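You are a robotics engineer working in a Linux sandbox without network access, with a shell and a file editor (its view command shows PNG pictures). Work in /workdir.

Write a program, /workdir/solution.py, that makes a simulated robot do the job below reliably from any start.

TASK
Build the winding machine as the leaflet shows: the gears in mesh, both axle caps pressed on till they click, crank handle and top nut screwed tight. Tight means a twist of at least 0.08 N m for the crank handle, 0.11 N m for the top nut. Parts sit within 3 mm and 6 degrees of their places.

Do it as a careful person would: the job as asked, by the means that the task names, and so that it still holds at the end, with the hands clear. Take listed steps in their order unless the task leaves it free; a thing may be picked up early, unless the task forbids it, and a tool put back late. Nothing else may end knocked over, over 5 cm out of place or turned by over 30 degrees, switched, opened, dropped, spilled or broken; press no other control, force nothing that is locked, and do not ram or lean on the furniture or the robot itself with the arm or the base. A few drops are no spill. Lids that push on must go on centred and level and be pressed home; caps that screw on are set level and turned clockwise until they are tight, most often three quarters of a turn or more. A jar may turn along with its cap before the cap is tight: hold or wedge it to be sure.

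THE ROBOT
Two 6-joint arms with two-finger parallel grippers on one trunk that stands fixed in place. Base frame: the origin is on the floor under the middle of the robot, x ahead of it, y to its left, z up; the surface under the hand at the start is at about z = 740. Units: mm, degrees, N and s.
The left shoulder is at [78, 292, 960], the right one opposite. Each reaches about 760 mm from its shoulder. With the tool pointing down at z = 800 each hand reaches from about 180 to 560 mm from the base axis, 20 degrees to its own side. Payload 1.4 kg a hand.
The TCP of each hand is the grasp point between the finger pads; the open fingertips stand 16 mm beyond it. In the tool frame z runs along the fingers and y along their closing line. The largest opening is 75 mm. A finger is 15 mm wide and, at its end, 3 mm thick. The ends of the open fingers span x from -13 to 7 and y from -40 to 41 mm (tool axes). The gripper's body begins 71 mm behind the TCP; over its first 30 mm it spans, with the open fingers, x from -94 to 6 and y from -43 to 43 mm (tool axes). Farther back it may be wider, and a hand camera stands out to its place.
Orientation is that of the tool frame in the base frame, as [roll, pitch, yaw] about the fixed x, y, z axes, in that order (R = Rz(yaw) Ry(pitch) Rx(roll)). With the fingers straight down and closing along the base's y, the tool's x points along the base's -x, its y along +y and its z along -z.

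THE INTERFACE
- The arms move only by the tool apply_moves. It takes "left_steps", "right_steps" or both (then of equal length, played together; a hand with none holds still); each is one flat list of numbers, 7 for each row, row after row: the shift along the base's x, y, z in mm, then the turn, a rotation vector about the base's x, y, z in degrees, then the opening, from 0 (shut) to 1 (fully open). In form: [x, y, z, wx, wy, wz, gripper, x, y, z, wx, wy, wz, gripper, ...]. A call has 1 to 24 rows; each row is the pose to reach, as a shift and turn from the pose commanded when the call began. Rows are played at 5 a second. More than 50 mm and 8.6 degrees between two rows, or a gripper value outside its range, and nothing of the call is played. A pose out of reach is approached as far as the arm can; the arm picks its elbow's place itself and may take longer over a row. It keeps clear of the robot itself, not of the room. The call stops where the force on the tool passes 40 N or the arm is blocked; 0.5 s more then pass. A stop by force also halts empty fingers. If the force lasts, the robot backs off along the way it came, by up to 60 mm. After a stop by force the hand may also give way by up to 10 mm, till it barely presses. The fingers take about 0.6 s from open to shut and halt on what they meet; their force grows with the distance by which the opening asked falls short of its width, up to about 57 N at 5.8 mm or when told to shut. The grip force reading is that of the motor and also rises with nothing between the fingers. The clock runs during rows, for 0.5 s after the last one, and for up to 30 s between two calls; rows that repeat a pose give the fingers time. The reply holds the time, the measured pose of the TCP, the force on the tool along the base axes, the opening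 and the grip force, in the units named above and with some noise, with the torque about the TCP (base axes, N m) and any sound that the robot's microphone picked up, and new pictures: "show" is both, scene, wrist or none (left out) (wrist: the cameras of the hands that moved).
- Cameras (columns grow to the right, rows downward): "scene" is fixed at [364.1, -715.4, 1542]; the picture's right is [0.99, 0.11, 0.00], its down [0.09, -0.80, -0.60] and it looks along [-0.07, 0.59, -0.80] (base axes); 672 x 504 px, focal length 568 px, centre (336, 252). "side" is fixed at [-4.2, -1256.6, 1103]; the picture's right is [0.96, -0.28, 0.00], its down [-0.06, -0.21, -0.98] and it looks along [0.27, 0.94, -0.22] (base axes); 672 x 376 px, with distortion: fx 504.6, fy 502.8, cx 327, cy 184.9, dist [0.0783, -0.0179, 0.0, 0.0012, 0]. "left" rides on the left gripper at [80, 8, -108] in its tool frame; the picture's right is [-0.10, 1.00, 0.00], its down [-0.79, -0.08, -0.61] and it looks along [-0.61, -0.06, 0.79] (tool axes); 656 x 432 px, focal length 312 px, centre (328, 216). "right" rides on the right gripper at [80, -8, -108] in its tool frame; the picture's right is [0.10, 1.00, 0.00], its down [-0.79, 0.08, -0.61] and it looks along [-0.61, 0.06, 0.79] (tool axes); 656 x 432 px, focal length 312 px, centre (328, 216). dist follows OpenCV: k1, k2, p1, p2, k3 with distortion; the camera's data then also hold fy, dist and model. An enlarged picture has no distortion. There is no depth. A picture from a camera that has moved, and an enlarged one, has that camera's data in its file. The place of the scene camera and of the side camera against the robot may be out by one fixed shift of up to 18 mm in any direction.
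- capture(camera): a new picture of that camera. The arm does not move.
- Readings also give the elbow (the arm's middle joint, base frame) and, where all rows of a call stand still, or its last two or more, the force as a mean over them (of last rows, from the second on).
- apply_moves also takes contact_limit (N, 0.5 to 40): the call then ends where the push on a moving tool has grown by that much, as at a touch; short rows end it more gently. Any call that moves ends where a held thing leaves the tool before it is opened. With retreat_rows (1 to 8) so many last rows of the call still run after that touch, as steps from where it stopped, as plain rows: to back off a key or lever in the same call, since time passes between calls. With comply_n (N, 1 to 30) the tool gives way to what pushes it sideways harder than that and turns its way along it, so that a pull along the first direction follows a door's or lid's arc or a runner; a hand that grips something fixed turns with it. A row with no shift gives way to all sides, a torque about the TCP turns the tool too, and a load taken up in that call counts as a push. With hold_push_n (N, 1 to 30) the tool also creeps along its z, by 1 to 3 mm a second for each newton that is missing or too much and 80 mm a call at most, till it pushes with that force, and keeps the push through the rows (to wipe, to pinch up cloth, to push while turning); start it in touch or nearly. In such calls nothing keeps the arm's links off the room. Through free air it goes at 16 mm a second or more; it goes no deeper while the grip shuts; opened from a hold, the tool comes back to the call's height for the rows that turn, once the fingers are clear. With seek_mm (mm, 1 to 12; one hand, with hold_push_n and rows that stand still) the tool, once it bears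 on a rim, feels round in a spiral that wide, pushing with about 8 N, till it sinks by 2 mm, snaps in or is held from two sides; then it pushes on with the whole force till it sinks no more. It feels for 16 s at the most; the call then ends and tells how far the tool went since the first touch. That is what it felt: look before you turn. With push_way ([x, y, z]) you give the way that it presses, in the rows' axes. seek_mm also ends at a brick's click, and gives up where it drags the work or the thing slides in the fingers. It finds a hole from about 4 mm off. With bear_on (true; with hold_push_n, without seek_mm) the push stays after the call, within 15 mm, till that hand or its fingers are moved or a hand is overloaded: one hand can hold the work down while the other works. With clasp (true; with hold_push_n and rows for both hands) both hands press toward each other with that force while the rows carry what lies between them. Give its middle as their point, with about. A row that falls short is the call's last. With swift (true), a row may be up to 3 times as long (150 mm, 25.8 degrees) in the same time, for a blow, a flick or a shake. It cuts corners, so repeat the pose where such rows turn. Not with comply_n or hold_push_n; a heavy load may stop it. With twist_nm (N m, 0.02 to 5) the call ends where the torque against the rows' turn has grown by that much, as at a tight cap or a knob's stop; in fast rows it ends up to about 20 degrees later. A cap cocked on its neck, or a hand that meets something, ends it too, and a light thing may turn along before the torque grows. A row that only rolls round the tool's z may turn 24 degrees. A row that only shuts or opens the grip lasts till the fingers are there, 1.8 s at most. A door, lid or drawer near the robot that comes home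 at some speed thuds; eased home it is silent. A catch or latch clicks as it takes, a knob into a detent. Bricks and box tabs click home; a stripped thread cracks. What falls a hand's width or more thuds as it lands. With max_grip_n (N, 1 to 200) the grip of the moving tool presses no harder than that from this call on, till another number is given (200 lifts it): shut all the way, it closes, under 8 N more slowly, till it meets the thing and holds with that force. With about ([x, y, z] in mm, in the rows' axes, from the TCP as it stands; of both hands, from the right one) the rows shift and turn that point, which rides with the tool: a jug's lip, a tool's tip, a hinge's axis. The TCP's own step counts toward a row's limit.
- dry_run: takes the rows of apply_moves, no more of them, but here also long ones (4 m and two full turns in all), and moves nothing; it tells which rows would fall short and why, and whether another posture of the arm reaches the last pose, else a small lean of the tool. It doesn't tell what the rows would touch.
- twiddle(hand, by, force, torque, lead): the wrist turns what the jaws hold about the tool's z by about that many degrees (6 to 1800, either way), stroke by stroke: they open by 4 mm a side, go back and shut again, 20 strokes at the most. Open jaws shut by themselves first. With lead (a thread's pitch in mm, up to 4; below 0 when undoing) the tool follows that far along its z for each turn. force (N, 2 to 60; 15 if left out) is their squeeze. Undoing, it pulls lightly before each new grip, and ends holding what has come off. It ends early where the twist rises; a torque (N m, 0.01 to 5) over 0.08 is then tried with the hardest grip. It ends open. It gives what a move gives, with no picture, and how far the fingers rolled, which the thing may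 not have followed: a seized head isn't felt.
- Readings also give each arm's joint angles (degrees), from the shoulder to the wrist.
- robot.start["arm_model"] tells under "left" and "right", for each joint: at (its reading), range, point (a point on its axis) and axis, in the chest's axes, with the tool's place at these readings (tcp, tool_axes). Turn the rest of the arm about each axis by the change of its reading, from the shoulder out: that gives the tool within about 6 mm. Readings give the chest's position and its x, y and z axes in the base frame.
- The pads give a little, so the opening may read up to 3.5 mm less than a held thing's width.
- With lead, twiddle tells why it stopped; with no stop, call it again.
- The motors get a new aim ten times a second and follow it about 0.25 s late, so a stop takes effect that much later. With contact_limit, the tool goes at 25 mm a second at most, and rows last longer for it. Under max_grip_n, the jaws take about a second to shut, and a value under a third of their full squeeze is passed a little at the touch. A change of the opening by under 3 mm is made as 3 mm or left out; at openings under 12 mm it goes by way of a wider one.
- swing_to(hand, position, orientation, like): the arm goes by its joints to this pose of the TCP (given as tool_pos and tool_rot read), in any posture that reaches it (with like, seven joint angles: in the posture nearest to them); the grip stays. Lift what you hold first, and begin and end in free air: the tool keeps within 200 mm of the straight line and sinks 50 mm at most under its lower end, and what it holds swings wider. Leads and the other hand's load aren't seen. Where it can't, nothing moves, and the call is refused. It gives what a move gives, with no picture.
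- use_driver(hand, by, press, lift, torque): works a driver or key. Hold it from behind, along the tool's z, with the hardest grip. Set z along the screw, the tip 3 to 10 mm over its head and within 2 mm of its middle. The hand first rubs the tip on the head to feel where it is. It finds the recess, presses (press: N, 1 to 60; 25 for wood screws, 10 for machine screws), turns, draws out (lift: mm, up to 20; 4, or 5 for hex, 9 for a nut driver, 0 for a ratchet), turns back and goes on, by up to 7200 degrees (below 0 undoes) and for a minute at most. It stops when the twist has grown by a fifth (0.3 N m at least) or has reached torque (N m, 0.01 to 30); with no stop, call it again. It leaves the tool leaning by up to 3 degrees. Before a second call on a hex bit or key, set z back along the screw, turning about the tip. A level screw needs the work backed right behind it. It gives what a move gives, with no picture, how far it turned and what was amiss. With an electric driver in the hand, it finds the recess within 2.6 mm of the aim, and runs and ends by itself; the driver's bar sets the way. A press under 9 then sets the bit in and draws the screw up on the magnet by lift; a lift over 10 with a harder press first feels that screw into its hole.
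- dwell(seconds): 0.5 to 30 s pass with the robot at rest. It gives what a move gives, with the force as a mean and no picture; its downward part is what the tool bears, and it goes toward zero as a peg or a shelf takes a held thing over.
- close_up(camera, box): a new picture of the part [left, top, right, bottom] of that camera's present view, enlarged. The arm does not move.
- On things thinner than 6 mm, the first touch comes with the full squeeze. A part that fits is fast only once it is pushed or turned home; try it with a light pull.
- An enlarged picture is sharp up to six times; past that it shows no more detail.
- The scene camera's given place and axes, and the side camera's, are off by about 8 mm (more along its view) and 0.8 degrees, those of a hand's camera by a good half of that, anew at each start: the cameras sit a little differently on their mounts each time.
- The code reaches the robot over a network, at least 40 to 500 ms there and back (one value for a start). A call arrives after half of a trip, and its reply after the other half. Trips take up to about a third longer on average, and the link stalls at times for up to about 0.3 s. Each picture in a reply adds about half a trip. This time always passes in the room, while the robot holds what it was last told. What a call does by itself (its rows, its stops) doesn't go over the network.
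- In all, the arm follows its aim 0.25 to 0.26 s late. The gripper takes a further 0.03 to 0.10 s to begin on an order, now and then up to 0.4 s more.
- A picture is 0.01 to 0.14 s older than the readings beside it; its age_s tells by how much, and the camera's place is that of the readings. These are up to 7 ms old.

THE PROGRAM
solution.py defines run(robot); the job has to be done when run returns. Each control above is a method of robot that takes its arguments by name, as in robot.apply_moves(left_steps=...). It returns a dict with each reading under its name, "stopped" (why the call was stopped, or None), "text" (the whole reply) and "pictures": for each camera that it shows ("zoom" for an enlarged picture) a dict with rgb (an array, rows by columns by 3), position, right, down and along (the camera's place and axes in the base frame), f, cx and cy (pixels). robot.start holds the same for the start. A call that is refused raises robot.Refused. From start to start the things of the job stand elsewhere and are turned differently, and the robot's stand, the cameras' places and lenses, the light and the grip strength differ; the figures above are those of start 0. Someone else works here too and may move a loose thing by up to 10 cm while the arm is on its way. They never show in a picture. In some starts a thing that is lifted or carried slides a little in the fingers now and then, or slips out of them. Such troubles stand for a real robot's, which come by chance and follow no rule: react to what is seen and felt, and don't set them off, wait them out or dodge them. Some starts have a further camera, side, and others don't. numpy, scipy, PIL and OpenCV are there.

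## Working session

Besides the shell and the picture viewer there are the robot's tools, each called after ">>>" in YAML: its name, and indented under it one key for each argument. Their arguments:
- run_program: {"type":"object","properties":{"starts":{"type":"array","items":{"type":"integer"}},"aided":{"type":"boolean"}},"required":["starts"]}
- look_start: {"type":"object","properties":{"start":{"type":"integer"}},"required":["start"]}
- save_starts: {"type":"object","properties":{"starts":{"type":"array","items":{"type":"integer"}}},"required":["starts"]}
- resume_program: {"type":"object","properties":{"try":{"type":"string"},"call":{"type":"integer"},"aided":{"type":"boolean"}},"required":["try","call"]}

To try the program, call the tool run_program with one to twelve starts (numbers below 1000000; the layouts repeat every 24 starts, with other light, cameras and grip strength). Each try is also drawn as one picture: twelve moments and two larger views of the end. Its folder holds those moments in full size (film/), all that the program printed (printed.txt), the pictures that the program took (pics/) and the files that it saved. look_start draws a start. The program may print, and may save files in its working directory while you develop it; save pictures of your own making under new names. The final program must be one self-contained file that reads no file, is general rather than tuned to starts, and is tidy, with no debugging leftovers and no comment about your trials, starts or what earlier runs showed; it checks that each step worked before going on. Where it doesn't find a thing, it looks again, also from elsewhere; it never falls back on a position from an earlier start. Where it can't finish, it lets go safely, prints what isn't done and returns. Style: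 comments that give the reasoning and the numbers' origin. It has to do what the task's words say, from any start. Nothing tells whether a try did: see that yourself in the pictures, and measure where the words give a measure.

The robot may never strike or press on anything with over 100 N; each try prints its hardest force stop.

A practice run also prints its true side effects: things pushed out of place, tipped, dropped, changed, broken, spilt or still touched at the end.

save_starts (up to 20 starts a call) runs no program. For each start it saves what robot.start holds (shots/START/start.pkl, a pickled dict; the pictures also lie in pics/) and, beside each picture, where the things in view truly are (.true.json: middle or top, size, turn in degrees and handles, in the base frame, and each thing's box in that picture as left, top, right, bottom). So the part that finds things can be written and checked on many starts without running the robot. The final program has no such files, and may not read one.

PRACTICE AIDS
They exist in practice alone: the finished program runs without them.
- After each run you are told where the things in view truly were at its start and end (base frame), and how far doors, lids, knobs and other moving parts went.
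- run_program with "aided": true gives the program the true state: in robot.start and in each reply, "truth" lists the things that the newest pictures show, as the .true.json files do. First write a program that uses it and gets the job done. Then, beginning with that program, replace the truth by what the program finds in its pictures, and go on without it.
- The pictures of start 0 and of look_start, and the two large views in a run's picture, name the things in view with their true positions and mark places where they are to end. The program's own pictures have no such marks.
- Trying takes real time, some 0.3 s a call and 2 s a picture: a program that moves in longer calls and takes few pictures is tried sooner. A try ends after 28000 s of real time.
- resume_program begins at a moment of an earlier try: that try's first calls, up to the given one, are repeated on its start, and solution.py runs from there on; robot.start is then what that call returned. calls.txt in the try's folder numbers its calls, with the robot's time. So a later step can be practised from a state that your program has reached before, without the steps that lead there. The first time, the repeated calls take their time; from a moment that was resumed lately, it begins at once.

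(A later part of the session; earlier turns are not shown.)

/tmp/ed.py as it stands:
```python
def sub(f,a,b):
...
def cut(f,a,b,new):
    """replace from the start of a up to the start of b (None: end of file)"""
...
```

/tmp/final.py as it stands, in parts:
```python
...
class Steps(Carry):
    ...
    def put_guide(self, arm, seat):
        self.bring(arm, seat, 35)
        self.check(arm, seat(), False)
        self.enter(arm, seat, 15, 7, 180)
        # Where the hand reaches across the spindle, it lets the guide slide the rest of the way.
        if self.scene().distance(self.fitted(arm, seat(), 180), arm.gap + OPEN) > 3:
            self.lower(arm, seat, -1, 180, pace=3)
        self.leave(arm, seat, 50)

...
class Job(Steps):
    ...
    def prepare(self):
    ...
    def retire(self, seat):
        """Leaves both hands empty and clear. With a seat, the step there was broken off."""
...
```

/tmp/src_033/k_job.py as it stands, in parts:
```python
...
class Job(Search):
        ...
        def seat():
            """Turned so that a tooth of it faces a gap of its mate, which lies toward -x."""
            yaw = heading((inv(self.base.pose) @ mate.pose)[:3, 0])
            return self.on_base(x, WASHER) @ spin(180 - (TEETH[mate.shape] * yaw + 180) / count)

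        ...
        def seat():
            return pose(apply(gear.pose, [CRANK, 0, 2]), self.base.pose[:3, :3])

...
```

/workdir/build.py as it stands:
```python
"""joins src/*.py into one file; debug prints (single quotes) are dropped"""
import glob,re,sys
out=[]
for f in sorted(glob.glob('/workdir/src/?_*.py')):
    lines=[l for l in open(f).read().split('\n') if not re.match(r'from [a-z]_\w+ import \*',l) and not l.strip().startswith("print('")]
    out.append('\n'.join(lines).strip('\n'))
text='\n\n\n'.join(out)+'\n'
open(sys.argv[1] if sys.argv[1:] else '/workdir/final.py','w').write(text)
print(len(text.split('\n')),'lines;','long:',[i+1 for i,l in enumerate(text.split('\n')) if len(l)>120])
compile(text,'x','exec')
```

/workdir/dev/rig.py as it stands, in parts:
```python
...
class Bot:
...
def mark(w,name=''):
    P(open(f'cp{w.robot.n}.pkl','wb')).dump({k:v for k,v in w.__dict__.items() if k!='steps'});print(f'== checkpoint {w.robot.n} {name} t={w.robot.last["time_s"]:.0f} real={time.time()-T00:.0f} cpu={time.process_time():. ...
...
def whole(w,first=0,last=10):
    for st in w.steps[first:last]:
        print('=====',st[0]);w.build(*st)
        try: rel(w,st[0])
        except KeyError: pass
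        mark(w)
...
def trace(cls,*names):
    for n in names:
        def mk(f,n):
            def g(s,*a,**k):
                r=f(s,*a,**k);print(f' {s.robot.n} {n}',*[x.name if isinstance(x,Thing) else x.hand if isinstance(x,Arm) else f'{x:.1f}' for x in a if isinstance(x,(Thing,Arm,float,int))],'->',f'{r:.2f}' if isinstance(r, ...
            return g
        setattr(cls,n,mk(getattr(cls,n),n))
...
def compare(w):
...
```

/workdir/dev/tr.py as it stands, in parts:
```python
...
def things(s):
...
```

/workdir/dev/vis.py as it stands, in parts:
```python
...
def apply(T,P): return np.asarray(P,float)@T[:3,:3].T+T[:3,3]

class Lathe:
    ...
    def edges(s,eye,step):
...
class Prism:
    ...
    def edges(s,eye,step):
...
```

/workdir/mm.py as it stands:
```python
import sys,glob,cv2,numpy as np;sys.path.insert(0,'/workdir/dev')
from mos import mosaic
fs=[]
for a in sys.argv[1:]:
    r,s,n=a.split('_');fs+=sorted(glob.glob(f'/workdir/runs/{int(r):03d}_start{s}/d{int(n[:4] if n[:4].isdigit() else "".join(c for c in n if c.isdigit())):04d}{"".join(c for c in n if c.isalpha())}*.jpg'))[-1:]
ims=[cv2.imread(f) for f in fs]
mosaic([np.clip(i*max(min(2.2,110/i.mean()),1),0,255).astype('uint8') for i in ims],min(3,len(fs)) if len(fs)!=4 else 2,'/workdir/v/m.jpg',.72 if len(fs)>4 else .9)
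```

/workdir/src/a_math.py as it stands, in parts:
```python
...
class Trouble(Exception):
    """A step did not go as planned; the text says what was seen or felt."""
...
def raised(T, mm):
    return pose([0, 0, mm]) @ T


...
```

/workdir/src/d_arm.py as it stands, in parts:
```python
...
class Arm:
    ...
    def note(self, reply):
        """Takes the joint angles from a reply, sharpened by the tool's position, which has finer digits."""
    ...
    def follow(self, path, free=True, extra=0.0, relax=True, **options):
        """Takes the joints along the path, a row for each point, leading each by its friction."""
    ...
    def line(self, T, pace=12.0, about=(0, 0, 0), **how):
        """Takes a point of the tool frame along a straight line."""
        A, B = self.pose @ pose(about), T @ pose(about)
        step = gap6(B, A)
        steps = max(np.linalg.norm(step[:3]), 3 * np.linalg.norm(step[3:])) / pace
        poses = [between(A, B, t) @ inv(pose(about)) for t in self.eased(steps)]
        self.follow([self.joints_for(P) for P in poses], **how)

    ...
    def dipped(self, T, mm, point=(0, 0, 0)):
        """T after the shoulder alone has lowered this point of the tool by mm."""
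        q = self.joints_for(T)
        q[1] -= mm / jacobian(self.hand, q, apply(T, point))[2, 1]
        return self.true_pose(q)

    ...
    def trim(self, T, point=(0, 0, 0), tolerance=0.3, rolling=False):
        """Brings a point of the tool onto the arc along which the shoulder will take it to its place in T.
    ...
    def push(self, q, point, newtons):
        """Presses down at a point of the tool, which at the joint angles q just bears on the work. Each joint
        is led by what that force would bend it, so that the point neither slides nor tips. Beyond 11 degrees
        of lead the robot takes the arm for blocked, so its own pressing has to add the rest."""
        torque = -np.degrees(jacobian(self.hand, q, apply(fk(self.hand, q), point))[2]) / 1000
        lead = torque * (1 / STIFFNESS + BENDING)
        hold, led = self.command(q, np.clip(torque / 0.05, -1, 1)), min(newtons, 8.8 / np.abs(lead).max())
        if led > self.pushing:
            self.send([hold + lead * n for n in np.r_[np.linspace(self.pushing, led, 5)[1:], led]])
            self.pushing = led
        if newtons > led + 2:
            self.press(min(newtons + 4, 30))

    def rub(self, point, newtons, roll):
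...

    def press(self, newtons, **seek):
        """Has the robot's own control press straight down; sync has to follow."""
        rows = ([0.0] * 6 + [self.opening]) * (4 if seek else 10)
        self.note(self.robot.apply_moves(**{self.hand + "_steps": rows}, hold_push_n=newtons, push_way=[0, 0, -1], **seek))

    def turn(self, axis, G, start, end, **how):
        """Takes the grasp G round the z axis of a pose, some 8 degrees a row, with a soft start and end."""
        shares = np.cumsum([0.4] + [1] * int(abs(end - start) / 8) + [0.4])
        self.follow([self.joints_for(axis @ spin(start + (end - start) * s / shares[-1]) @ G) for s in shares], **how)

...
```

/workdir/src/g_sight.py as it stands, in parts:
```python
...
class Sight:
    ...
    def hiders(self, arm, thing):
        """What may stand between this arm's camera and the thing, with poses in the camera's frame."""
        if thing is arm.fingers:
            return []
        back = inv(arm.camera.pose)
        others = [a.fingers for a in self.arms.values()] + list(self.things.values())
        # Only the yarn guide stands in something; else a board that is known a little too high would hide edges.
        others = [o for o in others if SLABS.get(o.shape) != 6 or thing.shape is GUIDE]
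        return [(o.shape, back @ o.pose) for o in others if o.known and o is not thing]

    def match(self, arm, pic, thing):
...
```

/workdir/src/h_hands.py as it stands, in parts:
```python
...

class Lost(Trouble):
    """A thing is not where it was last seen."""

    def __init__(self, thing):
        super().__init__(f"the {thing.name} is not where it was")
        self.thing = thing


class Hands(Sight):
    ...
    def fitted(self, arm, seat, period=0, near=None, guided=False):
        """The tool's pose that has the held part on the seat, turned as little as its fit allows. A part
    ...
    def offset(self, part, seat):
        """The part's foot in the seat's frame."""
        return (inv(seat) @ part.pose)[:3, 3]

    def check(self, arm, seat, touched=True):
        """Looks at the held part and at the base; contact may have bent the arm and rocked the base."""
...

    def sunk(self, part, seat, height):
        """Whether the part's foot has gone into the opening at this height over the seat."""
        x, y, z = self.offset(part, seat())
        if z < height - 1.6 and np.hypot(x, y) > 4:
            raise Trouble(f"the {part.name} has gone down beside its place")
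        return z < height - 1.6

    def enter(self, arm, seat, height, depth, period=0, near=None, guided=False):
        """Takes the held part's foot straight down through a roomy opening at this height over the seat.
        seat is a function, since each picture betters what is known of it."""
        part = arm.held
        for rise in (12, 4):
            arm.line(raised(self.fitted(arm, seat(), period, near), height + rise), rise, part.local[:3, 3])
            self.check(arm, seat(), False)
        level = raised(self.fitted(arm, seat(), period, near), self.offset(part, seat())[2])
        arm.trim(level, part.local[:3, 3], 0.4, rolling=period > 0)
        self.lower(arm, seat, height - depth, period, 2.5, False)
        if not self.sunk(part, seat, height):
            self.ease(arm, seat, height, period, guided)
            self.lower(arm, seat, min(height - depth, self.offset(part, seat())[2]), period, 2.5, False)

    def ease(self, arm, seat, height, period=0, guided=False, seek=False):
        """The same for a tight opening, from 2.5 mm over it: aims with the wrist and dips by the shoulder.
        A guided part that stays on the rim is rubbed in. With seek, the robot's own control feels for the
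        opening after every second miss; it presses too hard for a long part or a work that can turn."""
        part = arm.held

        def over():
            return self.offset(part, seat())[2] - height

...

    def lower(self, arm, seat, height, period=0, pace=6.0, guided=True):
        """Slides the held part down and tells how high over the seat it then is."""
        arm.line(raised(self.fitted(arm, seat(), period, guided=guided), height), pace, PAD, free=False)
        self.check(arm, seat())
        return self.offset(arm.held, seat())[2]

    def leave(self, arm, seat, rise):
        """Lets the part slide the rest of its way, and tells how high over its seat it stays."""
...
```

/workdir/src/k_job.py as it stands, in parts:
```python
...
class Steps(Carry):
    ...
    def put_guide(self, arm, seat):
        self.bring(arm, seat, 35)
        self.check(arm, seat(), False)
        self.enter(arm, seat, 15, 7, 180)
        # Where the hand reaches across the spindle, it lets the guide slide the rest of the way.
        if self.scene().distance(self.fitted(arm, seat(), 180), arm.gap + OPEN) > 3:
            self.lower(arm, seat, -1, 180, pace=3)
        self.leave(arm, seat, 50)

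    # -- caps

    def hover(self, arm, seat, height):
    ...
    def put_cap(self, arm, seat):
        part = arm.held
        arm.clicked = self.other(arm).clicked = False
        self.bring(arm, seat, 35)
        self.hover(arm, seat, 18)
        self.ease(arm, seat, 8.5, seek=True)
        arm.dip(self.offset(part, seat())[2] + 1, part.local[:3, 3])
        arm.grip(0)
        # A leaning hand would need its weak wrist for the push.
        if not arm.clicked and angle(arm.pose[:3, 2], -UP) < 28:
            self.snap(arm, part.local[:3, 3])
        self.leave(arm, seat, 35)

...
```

```bash
cd /workdir; python3 mm.py 48_15_60 48_15_63 48_15_66 48_15_68; cat src/b_shape.py | sed -n 195,289p
```

```text
                t = np.linspace(0.12, 0.88, max(2, int(np.linalg.norm(b - a) / step)))[:, None]
                P.append(a + (b - a) * t)
                V.append(unit(b - a) + 0 * t)
        return np.vstack(P), np.vstack(V)


def rect(a, b):
    return [(a / 2, -b / 2), (a / 2, b / 2), (-a / 2, b / 2), (-a / 2, -b / 2)]


# ---------------------------------------------------------------- fitting a shape to a picture's edges

class Picture:
    def __init__(self, data):
        self.rgb, self.f = data["rgb"], data["f"]
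        self.centre = np.array([data["cx"], data["cy"]]) - 0.5
        self.size = np.array(self.rgb.shape[1::-1])
        self.blurred = {}

    def pixels(self, P):
        return self.centre + self.f * P[..., :2] / np.maximum(P[..., 2:], 1)

    def shows(self, P):
        u = self.pixels(P)
        return (P[:, 2] > 30) & np.all((u > 3) & (u < self.size - 4), 1)

    def smooth(self, sigma):
        """Brightness and two colour differences; wood on green differs more in colour than in brightness."""
        if sigma not in self.blurred:
            mix = np.array([[0.33, 0.34, 0.33], [1.5, -1.5, 0], [0.5, 0.5, -1]], np.float32)
            self.blurred[sigma] = cv2.transform(cv2.GaussianBlur(self.rgb.astype(np.float32), (0, 0), sigma), mix)
        return self.blurred[sigma]

    def edges_near(self, u, normal, reach):
        """The three strongest edges across each model edge: offsets in pixels, and contrasts."""
        sigma = 0.7 if reach < 7 else 1.2 if reach < 16 else 2.2
        n = np.ceil(1.5 * reach / sigma) + 1
        d = np.arange(-n, n + 1) * sigma / 1.5
        along, v = np.c_[normal[:, 1], -normal[:, 0]] * sigma * 2, 0
        for k in (-1, 0, 1):
            g = ((u + k * along)[:, None] + d[None, :, None] * normal[:, None]).astype(np.float32)
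            v = v + cv2.remap(self.smooth(sigma), g[..., 0], g[..., 1], cv2.INTER_CUBIC,
                              borderMode=cv2.BORDER_REPLICATE) / 3
        slope = np.linalg.norm(v[:, 2:] - v[:, :-2], axis=2) / (v[..., :1].mean(1) + 15)
        a, b, c = slope[:, :-2], slope[:, 1:-1], slope[:, 2:]
        peak = np.where((b > a) & (b >= c), b, 0)
        offset = d[2:-2] + sigma / 1.5 * np.clip(0.5 * (a - c) / np.minimum(a - 2 * b + c, -1e-6), -0.5, 0.5)
        best = np.argsort(-peak, 1)[:, :3]
        return np.take_along_axis(offset, best, 1), np.take_along_axis(peak, best, 1)


def visible_edges(shape, T, pic, others=(), spacing=7):
    """Edge points and their directions in the camera's frame; others are (shape, pose) that may hide them."""
    depth = max(60, apply(T, shape.mid)[2])
    P, V = shape.edges(inv(T)[:3, 3], max(0.7, spacing * depth / pic.f))
    P, V = apply(T, P), V @ T[:3, :3].T
    k = pic.shows(P)
    for other, where in others:
        back = inv(where)
        k[k] = ~other.hides(apply(back, P[k]), back[:3, 3])
    return P[k], V[k]


def edge_slopes(pic, P, V, pivot):
    """The edges' normals in the picture, and their pixels along these per mm and degree of a nudge."""
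    t = V[:, :2] - P[:, :2] * V[:, 2:] / P[:, 2:]
    normal = np.c_[-t[:, 1], t[:, 0]] / (np.linalg.norm(t, axis=1)[:, None] + 1e-9)
    g = pic.f / P[:, 2:] * np.c_[normal, -(normal * P[:, :2]).sum(1) / P[:, 2]]
    return normal, np.c_[g, np.radians(np.cross(P - pivot, g))]


def fit(shape, T, pic, expected, cov, others=(), reaches=(6, 3, 1.5, 0.8)):
    """Refines T, a pose in the camera's frame, searching ever less far (mm) for the edges.
    Gives the pose, the share of the edges that were found, its covariance and the edge points' count."""
    info = np.linalg.inv(cov)
    for mm in reaches:
        pivot = apply(T, shape.mid)
        P, V = visible_edges(shape, T, pic, others)
        if len(P) < 12:
            return T, 0.0, cov, len(P)
        normal, J = edge_slopes(pic, P, V, pivot)
        reach = float(np.clip(mm * pic.f / np.median(P[:, 2]), 2.5, 45))
        offset, contrast = pic.edges_near(pic.pixels(P), normal, reach)
        # A contrast of 0.035 is about twice the pictures' grain.
        trust = contrast ** 2 / (contrast ** 2 + 0.035 ** 2) * (1 + contrast / (contrast[:, :1] + 1e-9)) / 2
        x, x0 = np.zeros(6), gap6(T, expected, shape.mid)
        for narrowing in (0.7, 0.5, 0.4, 0.3, 0.25, 0.2, 0.2):
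            s = max(narrowing * reach, 0.6)
            w = trust * np.exp(-0.5 * ((offset - (J @ x)[:, None]) / s) ** 2)
            w = w / (w.sum(1)[:, None] + 0.15) / (2 * s) ** 2
            H = J.T @ (J * w.sum(1)[:, None]) + info
            x = np.linalg.solve(H, J.T @ (w * offset).sum(1) - info @ x0)
        T = nudge(T, x, pivot)
    miss = (offset - (J @ x)[:, None]) / max(0.9, 0.25 * reach)
    return T, float((trust * np.exp(-0.5 * miss ** 2)).max(1).mean()), np.linalg.inv(H), len(P)
```

View /workdir/v/m.jpg

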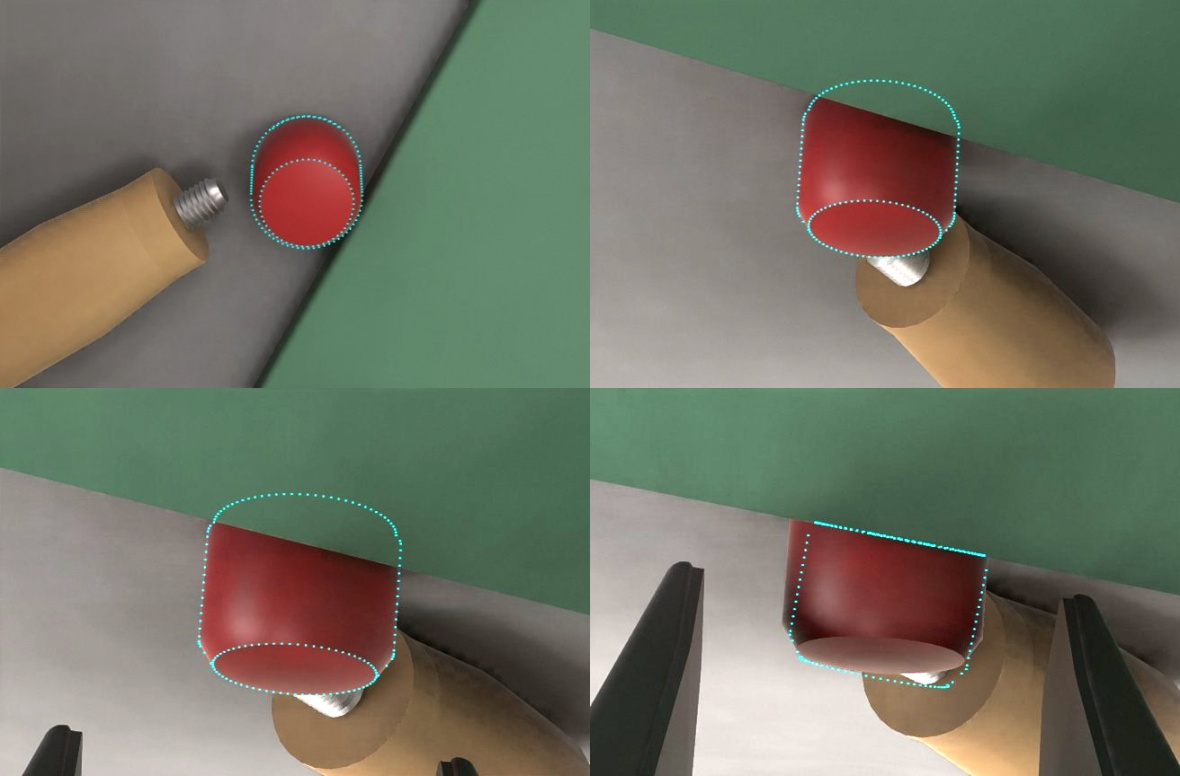

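```bash
cd /workdir; cat src/e_parts.py; sed -n 1,125p src/f_plan.py
```

```text
from d_arm import *

# ---------------------------------------------------------------- the kit, measured in enlarged pictures


def teeth(count, root, pitch):
    """A module 3 gear's outline, a tooth on its x axis; root and pitch are half a tooth's width there."""
    r = 1.5 * count
    flank = [(np.sqrt((r - 3.75) ** 2 - root ** 2), root), (r - 1, pitch), (r + 1.2, 1.75), (r + 3, 0.75)]
    tooth = np.array([(x, -y) for x, y in flank] + flank[::-1])
    return np.vstack([tooth @ rot([0, 0, 360 * i / count])[:2, :2].T for i in range(count)])


def hub(radius, foot, top):
    return Lathe([(radius, foot), (radius, top - 1), (radius - 1, top)])


def bore(top):
    return Lathe([(4.2, 0), (4.2, top)], hole=True, smooth=[0])


DECK = 21.0
TALL_X, IDLER_X, LARGE_X, SOCKET_X = -46.0, -3.5, 75.0, -120.0
CRANK = 38.0  # from the large gear's axis to its brass insert


def axle(x, shoulder, top):
    return Lathe(np.array([(11, 0), (11, 2), (4, 2), (4, shoulder), (3, shoulder), (3, top - 0.8), (2.2, top)])
                 + [0, DECK], at=(x, 0))


BASE = Shape(Prism(rect(290, 130), 0.8, DECK), Prism(rect(8.6, 14.6), 0, DECK, (SOCKET_X, 0), True, [1], False),
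             axle(TALL_X, 120, 129.5), axle(IDLER_X, 24, 33.5), axle(LARGE_X, 24, 33.5), period=360)
RIGHT_BOARD = Shape(Prism(rect(220, 280), 0, 6, posts=False), Prism(rect(27, 27), 6, 18, (80, -30), rims=[1]), period=360)
LEFT_BOARD = Shape(Prism(rect(220, 280), 0, 6, posts=False), Prism(rect(30, 30), 6, 21, (-60, 60), rims=[1]), period=360)
HOLDER = pose([-60, 60, 7]) @ spin(90)  # where the yarn guide stands on the left board
SLABS = {BASE: DECK, RIGHT_BOARD: 6.0, LEFT_BOARD: 6.0}  # what parts may rest on, and how thick it is
LARGE = Shape(Prism(teeth(36, 2.8, 2.36), 0, 10, posts=False), hub(14, 10, 22), bore(22),
              Lathe([(5.5, 9), (5.5, 10.1)], at=(CRANK, 0), smooth=[0]), period=10)
IDLER = Shape(Prism(teeth(16, 2.14, 2.35), 0, 10, posts=False), hub(12, 10, 22), bore(22), period=22.5)
SPINDLE = Shape(Prism(teeth(12, 1.93, 2.32), 0, 10, posts=False), hub(13.5, 10, 40.3), Prism(rect(17.7, 17.7), 40.3, 67.7), bore(68), period=90)
PLATE = Shape(Lathe([(45, 0.6), (45, 5.5), (19.35, 5.8), (19.35, 15.5)]),
              Prism(rect(18.7, 18.7), 0.6, 15.5, hole=True, posts=False), period=90)
CORE = Shape(Lathe([(18.4, 0.3), (19.7, 1.2), (15.45, 57.9), (13.85, 59.7)], smooth=[0]),
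             Lathe([(4.95, 50), (4.95, 59.7)], hole=True, smooth=[0]), Prism(rect(20.5, 20.5), 0.3, 1.5, hole=True, rims=[], posts=False),
             Prism(rect(18.35, 18.35), 1.5, 14, hole=True, rims=[0], posts=False))
CAP = Shape(Lathe([(8.5, 0), (9, 1), (9, 11.35), (7.56, 13.4)], smooth=[1, 2]),
            Lathe([(3.2, 0), (3.2, 9)], hole=True, smooth=[1]))
NUT = Shape(Lathe([(11.15, 0.2), (12.75, 1.85), (12.75, 14.1), (11.7, 16.3)], smooth=[2]),
            Lathe([(3.1, 0.2), (3.1, 12)], hole=True, smooth=[1]))
HANDLE = Shape(Lathe([(1.9, 0), (2.4, 0.6), (2.4, 8), (8.3, 8), (8.4, 14), (10.45, 30), (10.45, 51.2), (8, 57), (0.3, 60)],
                     smooth=[1, 4, 5, 6, 8]))
GUIDE = Shape(Bar(8, 14, 0, 17, 0.5), Bar(14, 17.9, 15, 89, 2), Eyelet(98.2, 8.75, 1.5), period=180)

KIT = {"base": BASE, "right board": RIGHT_BOARD, "left board": LEFT_BOARD, "spindle gear": SPINDLE, "idler gear": IDLER,
       "large gear": LARGE, "first cap": CAP, "second cap": CAP, "yarn plate": PLATE, "winding core": CORE,
       "top nut": NUT, "crank handle": HANDLE, "yarn guide": GUIDE}

# Where the fingers may take a part: how low on its axis their tips go, its width there, and the tool's
# yaws that meet flats (none for a round place).
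GRIPS = {LARGE: [(12.3, 28, ())], IDLER: [(12.3, 24, ())], SPINDLE: [(55, 17.7, (0, 90, 180, 270)), (18, 27, ())],
         PLATE: [(7.9, 38.7, ())], CORE: [(40, 33, ()), (24, 35, ())], CAP: [(2.6, 18, ())],
         NUT: [(3, 25.5, ())], HANDLE: [(36, 20.6, ()), (28, 20.6, ())],
         GUIDE: [(70, 14, (90, 270)), (74, 20.5, (0, 180))]}
# The same for a hand that passes a part on and has to leave its top free, with the height of the pads.
HOLDS = {IDLER: [(2, 53, ())], SPINDLE: [(24, 27, ())], CORE: [(14, 37.5, ())], CAP: [(3.5, 18, ())],
         NUT: [(4, 25.5, ())], HANDLE: [(20, 17.8, ())], GUIDE: [(32, 18, (0, 180)), (32, 14, (90, 270))]}
from e_parts import *

# ---------------------------------------------------------------- room for the hand, grasps and ways

YAWS = np.arange(0, 360, 10)
OPEN = 14.0  # the fingers open this much wider than the part
LEVERS = np.array([9, 8, 6, 4, 3, 2])  # mm by which a degree of each joint moves the hand, at the most
TAKING = (0, 18, 35)  # the heights over its grasp at which the hand halts on its way to a part
# What dry_run refuses: a box round the robot's platform (middle, half sizes), and a radius round shoulders and mast.
PLATFORM, POST = np.array([[0, 0, 820], [182, 458, 38]]), 80.0
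EDGE = PLATFORM[1, 0]  # the platform overhangs the table up to here


def off_platform(P):
    return (np.abs(P - PLATFORM[0]) - PLATFORM[1]).max(-1)


def approach(T, mm):
    """Where the hand is this high on its way to take a part: straight over it, or at a slant by the platform."""
    T = raised(T, mm)
    T[..., 0, 3] += 1.5 * mm * (T[..., 0, 3] < EDGE + 18)
    return T


def hand_corners(gap):
    y = gap / 2
    P = [(6, y, 15.5), (-5, y, 15.5), (6, y + 3, 15.5), (-5, y + 3, 15.5), (-16, y + 4, 1.6), (-42, y + 9, -21),
         (-68, y + 17, -39), (7, y + 9, -21), (-95, y + 22, -50), (7, y + 22, -50), (-95, 50, -85), (7, 50, -85),
         (-75, 30, -200), (-15, 30, -200), (45, 12, -113), (87, 16, -100), (104, 16, -117), (99, 16, -105), (87, 16, -134)]
    return np.vstack([P, np.array(P) * [1, -1, 1]])


class Scene:
    """What the hand and its load have to keep clear of, as far as it is known now."""

    def __init__(self, things, leaflet, skip=()):
        things = [t for t in things if t.known and t not in skip and not isinstance(t.parent, Arm)]
        self.slabs = [(inv(t.pose), t.shape.hi[:2] + 2, SLABS[t.shape]) for t in things if t.shape in SLABS]
        skins = [(t, t.shape.skin()) for t in things]
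        self.points = np.vstack([apply(t.pose, P[P[:, 2] > SLABS.get(t.shape, -2) + 1]) for t, P in skins]
                                + [np.zeros((1, 3))])
        self.leaflet = leaflet

    def ground(self, P):
        z = np.full(P.shape[:-1], TABLE)
        for back, half, height in self.slabs:
            z[np.all(np.abs(apply(back, P)[..., :2]) < half, -1)] = TABLE + height
        return z

    def headroom(self, Ts, gap):
        """How far each pose keeps the hand over table, boards and base, and off the leaflet and the robot."""
        P = np.einsum("nij,kj->nki", Ts[:, :3, :3], hand_corners(gap)) + Ts[:, None, :3, 3]
        x, y, z = P[..., 0], P[..., 1], P[..., 2]
        robot = np.minimum(off_platform(P), np.hypot(x - 60, np.abs(y) - 300) - POST)
        robot = np.minimum(robot, np.hypot(x, y) - POST)
        free = np.minimum(z - self.ground(P), robot)
        if self.leaflet is not None:
            P = apply(inv(self.leaflet), P)
            free = np.minimum(free, np.clip(np.abs(P[..., 1]) - 230, 0, 80) - P[..., 0] - 8)
        return free.min(1)

    def lifted(self, Ts, gap, most):
        """The poses raised, by this much at the most, where the fingertips would come too near the table."""
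        Ts = Ts.copy()
        Ts[:, 2, 3] += np.clip(2.5 - self.headroom(Ts, gap), 0, most)
        return Ts

    def distance(self, T, gap, load=None):
        """From the nearest thing; load is (shape, pose in the hand) and counts as its enclosing cylinder."""
        P = self.points
        P = P[(np.abs(P[:, :2] - T[:2, 3]).max(1) < 190) & (P[:, 2] > T[2, 3] - (60 if load is None else 130))]
        P = apply(inv(T), P)
        free = hand_distance(P, gap).min(initial=40.0)
        if load is not None:
            shape, local = load
            P, low = apply(inv(local), P), apply(T @ local, shape.corners[::5])
            out = np.c_[np.hypot(P[:, 0], P[:, 1]) - shape.hi[:2].max(), np.abs(P[:, 2] - shape.mid[2]) - shape.mid[2]]
            free = min(free, out.max(1).min(initial=40.0), (low[:, 2] - self.ground(low)).min(), off_platform(low).min())
        return free


def grasp(floor, yaw, lean):
    """The tool's pose in a part's frame, with the fingertips' lowest corner at this height."""
    slant = np.radians(min(abs(lean), 45))
    return tool([0, 0, floor + 6.5 * np.cos(slant) + 6 * np.sin(slant)], yaw, lean) @ pose(
        -PAD - UP * 2 * (abs(lean) > 40))


class Options:
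    """Tool poses to choose from, each of which has to be in reach and clear at every one of the rises (mm
    upward). Costs count 'a little worse': tight room, joints near their ends, a twisted wrist."""

    def __init__(self, scene, arm, Ts, gap, rises=(0,), extra=0.0):
        self.scene, self.Ts, self.gap, self.costs = scene, Ts, gap, {}
        self.levels = [(approach if rises == TAKING else raised)(Ts, mm) for mm in rises]
        room = np.min([scene.headroom(level, gap) for level in self.levels], 0)
        low, high = arm.solve(self.levels[0]), arm.solve(self.levels[-1])
        if rises == TAKING:
            # Coming at a slant, the fingers have to pass the part on both sides.
            extra = extra + np.where((Ts[:, 0, 3] < EDGE + 18) & (np.abs(Ts[:, 0, 1]) > 0.3), np.inf, 0)
        joints = np.minimum(leeway(low), leeway(high))
        self.rough = (extra + (np.maximum(25 - joints, 0) / 10) ** 2 + (low[:, 5] / 90) ** 2
                      + np.maximum(3 - room, 0) + np.where((joints < 5) | (room < 1.5), np.inf, 0))

    def cost(self, i):
        """Adds what takes long to reckon: the nearness of other things."""
        if i not in self.costs:
            free = 40.0 if np.isfinite(self.rough[i]) else 0.0
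            for level in self.levels:
                if free > 1.5:
                    free = min(free, self.scene.distance(level[i], self.gap))
            self.costs[i] = self.rough[i] + (max(10 - free, 0) / 4) ** 2 if free > 1.5 else np.inf
        return self.costs[i]

    def worst(self, i, window):
        """Where the poses go round an axis in the steps of YAWS: the worst within these steps of the i-th."""
        return max(self.cost((i + k) % len(self.Ts)) for k in window)

    def bound(self, window):
        return np.max([np.roll(self.rough, -k) for k in window], 0)

    def best(self, window=(0,), extra=0.0):
        """The least cost and its pose, or None."""
        extra = np.broadcast_to(extra, len(self.Ts))
        cost, i = cheapest(self.bound(window) + extra, lambda i: self.worst(i, window) + extra[i])
```

```bash
cd /workdir; cat /tmp/ed.py; PYTHONPATH=/tmp python3 - <<'E'
from ed import *
sub('g_sight','''        others = [a.fingers for a in self.arms.values()] + list(self.things.values())
        # Only the yarn guide stands in something; else a board that is known a little too high would hide edges.
        others = [o for o in others if SLABS.get(o.shape) != 6 or thing.shape is GUIDE]
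        return [(o.shape, back @ o.pose) for o in others if o.known and o is not thing]
''','''        others = [a.fingers for a in self.arms.values()] + [t for t in self.things.values() if t.known]
        # A board that is known a little too high would hide edges of what rests on it. The guide stands in one.
        boards = [o for o in others if SLABS.get(o.shape) == 6 and thing.shape is not GUIDE]
        under = [o for o in boards if np.all(np.abs(apply(inv(o.pose), thing.mid)[:2]) < o.shape.hi[:2])]
        return [(o.shape, back @ o.pose) for o in others if o is not thing and o not in under]
''')
cut('h_hands','    def sunk(self','    def enter(self','''    def sunk(self, part, seat, height):
        """Whether the part's foot has gone into the opening at this height over the seat."""
        x, y, z = self.offset(part, seat())
        if z < height - bite(part) and np.hypot(x, y) > 4:
            raise Trouble(f"the {part.name} has gone down beside its place")
        return z < height - bite(part)

''')
sub('h_hands','''class Lost(Trouble):''','''def bite(part):
    """How far a foot has to sink to be past the chamfers; the guide's flat foot can also tip into its socket."""
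    return 3.5 if part.shape is GUIDE else 1.6


class Lost(Trouble):''')
cut('h_hands','    def ease(self','    def lower(self','''    def ease(self, arm, seat, height, period=0, guided=False):
        """The same for a tight opening, from 2.5 mm over it: aims with the wrist and dips by the shoulder.
        A part that stays on the rim is rubbed in, but for the handle, under which the gear would turn."""
        part = arm.held

        def over():
            return self.offset(part, seat())[2] - height

        def goal():
            return raised(self.fitted(arm, seat(), period, guided=guided), height)

        for attempt in range(4):
            if self.sunk(part, seat, height):
                return
            if attempt or not 0.7 < over() < 4.5:
                touched = guided or over() < 1
                arm.line(arm.dipped(goal(), -2.5, part.local[:3, 3]), 2.5, part.local[:3, 3], free=not touched)
                self.check(arm, seat(), touched)
            arm.trim(goal(), part.local[:3, 3], 0.22, rolling=period > 0)
            arm.dip(over() + bite(part) + 1.9, part.local[:3, 3])
            self.check(arm, seat())
            if part.shape is not HANDLE and not self.sunk(part, seat, height):
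                arm.rub(part.local[:3, 3], 1.5 if guided else 0.7, 5 if period == 180 else 1.5 * (period > 0))
                self.check(arm, seat())
        if not self.sunk(part, seat, height):
            raise Trouble(f"the {part.name} does not go on")

''')
sub('k_job','self.ease(arm, seat, 8.5, seek=True)','self.ease(arm, seat, 8.5)')
sub('k_job','''            self.lower(arm, seat, -1, 180, pace=3)
        self.leave(arm, seat, 50)
''','''            self.lower(arm, seat, -1, 180, pace=3)
        # It stands by itself once it is 6.5 mm deep, which ease sees to.
        self.ease(arm, seat, 12, 180)
        self.leave(arm, seat, 50)
''')
cut('d_arm','    def press(self','    def turn(self','')
sub('d_arm','''            self.press(min(newtons + 4, 30))
''','''            self.note(self.robot.apply_moves(**{self.hand + "_steps": ([0.0] * 6 + [self.opening]) * 10},
                                             hold_push_n=min(newtons + 4, 30), push_way=[0, 0, -1]))
''')
sub('d_arm','''of lead the robot takes the arm for blocked, so its own pressing has to add the rest."""''','''of lead the robot takes the arm for blocked, so its own pressing adds the rest. sync has to follow."""''')
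E
grep -n "press(" src/*.py
```

```text
def sub(f,a,b):
    f='/workdir/'+(f if '/' in f else 'src/'+f.removesuffix('.py')+'.py');s=open(f).read();assert s.count(a)==1,(f,a,s.count(a));open(f,'w').write(s.replace(a,b))
def cut(f,a,b,new):
    """replace from the start of a up to the start of b (None: end of file)"""
    f='/workdir/'+(f if '/' in f else 'src/'+f.removesuffix('.py')+'.py');s=open(f).read();assert s.count(a)==1,(f,a,s.count(a));i=s.index(a);j=len(s) if b is None else s.index(b,i+1);open(f,'w').write(s[:i]+new+s[j:])
src/d_arm.py:138:        with contextlib.suppress(self.robot.Refused):
src/i_find.py:283:            with contextlib.suppress(Trouble):
src/k_job.py:142:        with contextlib.suppress(Stopped):
src/k_job.py:288:            with contextlib.suppress(Stopped):
src/l_run.py:134:            with contextlib.suppress(Trouble, self.robot.Refused):
src/l_run.py:138:                with contextlib.suppress(Trouble, self.robot.Refused):
```

```bash
cd /workdir; PYTHONPATH=/tmp python3 - <<'E'
from ed import *
sub('k_job','self.enter(arm, seat, 15, 7, 180)','self.enter(arm, seat, 15, 8, 180)')
sub('k_job','''        # It stands by itself once it is 6.5 mm deep, which ease sees to.
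        self.ease(arm, seat, 12, 180)
''','''        # Only from 6 mm deep on does it stand by itself.
        self.ease(arm, seat, 9 + bite(arm.held), 180)
''')
E
cat > /tmp/sol_full.py <<'E'
import sys;sys.path.insert(0,'/workdir/dev')
from rig import *
trace(Carry,'take','hand_over','set_down','clasp','find','bring','enter','ease','lower','leave')
trace(Arm,'rub')
@guarded
def run(robot):
    w=Job(Bot(robot))
    try: w.prepare()
    finally: mark(w);compare(w)
    whole(w)
    w.retire(None);print('ALL DONE')
E
cp /tmp/sol_full.py dev/sol_full.py; cp /tmp/ed.py dev/ed.py; cp /tmp/sol_full.py solution.py; python3 build.py | tail -3; python3 lint.py final.py
```

```text
2626 lines; long: [205, 641, 784, 852, 900, 901, 907, 911, 917, 962, 1011, 1237, 1613, 1614, 1734, 1857, 1870, 1995, 2123, 2299, 2488, 2489]
unused eye in edges
unused step in edges
unused eye in edges
unused centres in gravity_torques
unused kg in gravity_torques
unused hold in push
unused bearing in rub
unused axis in turn
unused G in turn
unused tooth in teeth
unused skip in __init__
unused random in find_way
unused higher in find_way
unused lean in grasps
unused floor in grasps
unused height in side_grips
unused flats in side_grips
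unused lean in side_grips
unused back in hiders
unused under in hiders
unused mid in match
unused random in match
unused root in match
unused arm in fittings
unused pic in fittings
unused hands in fittings
unused busy in view
unused yaw in height
unused score in find_leaflet
unused ring in find_insert
unused T in find_insert
unused put in receptions
unused rest in resting
unused facing in show_underside
unused seat in tighten_handle
unused globals []
unused methods []
unknown attrs ['chain']
```

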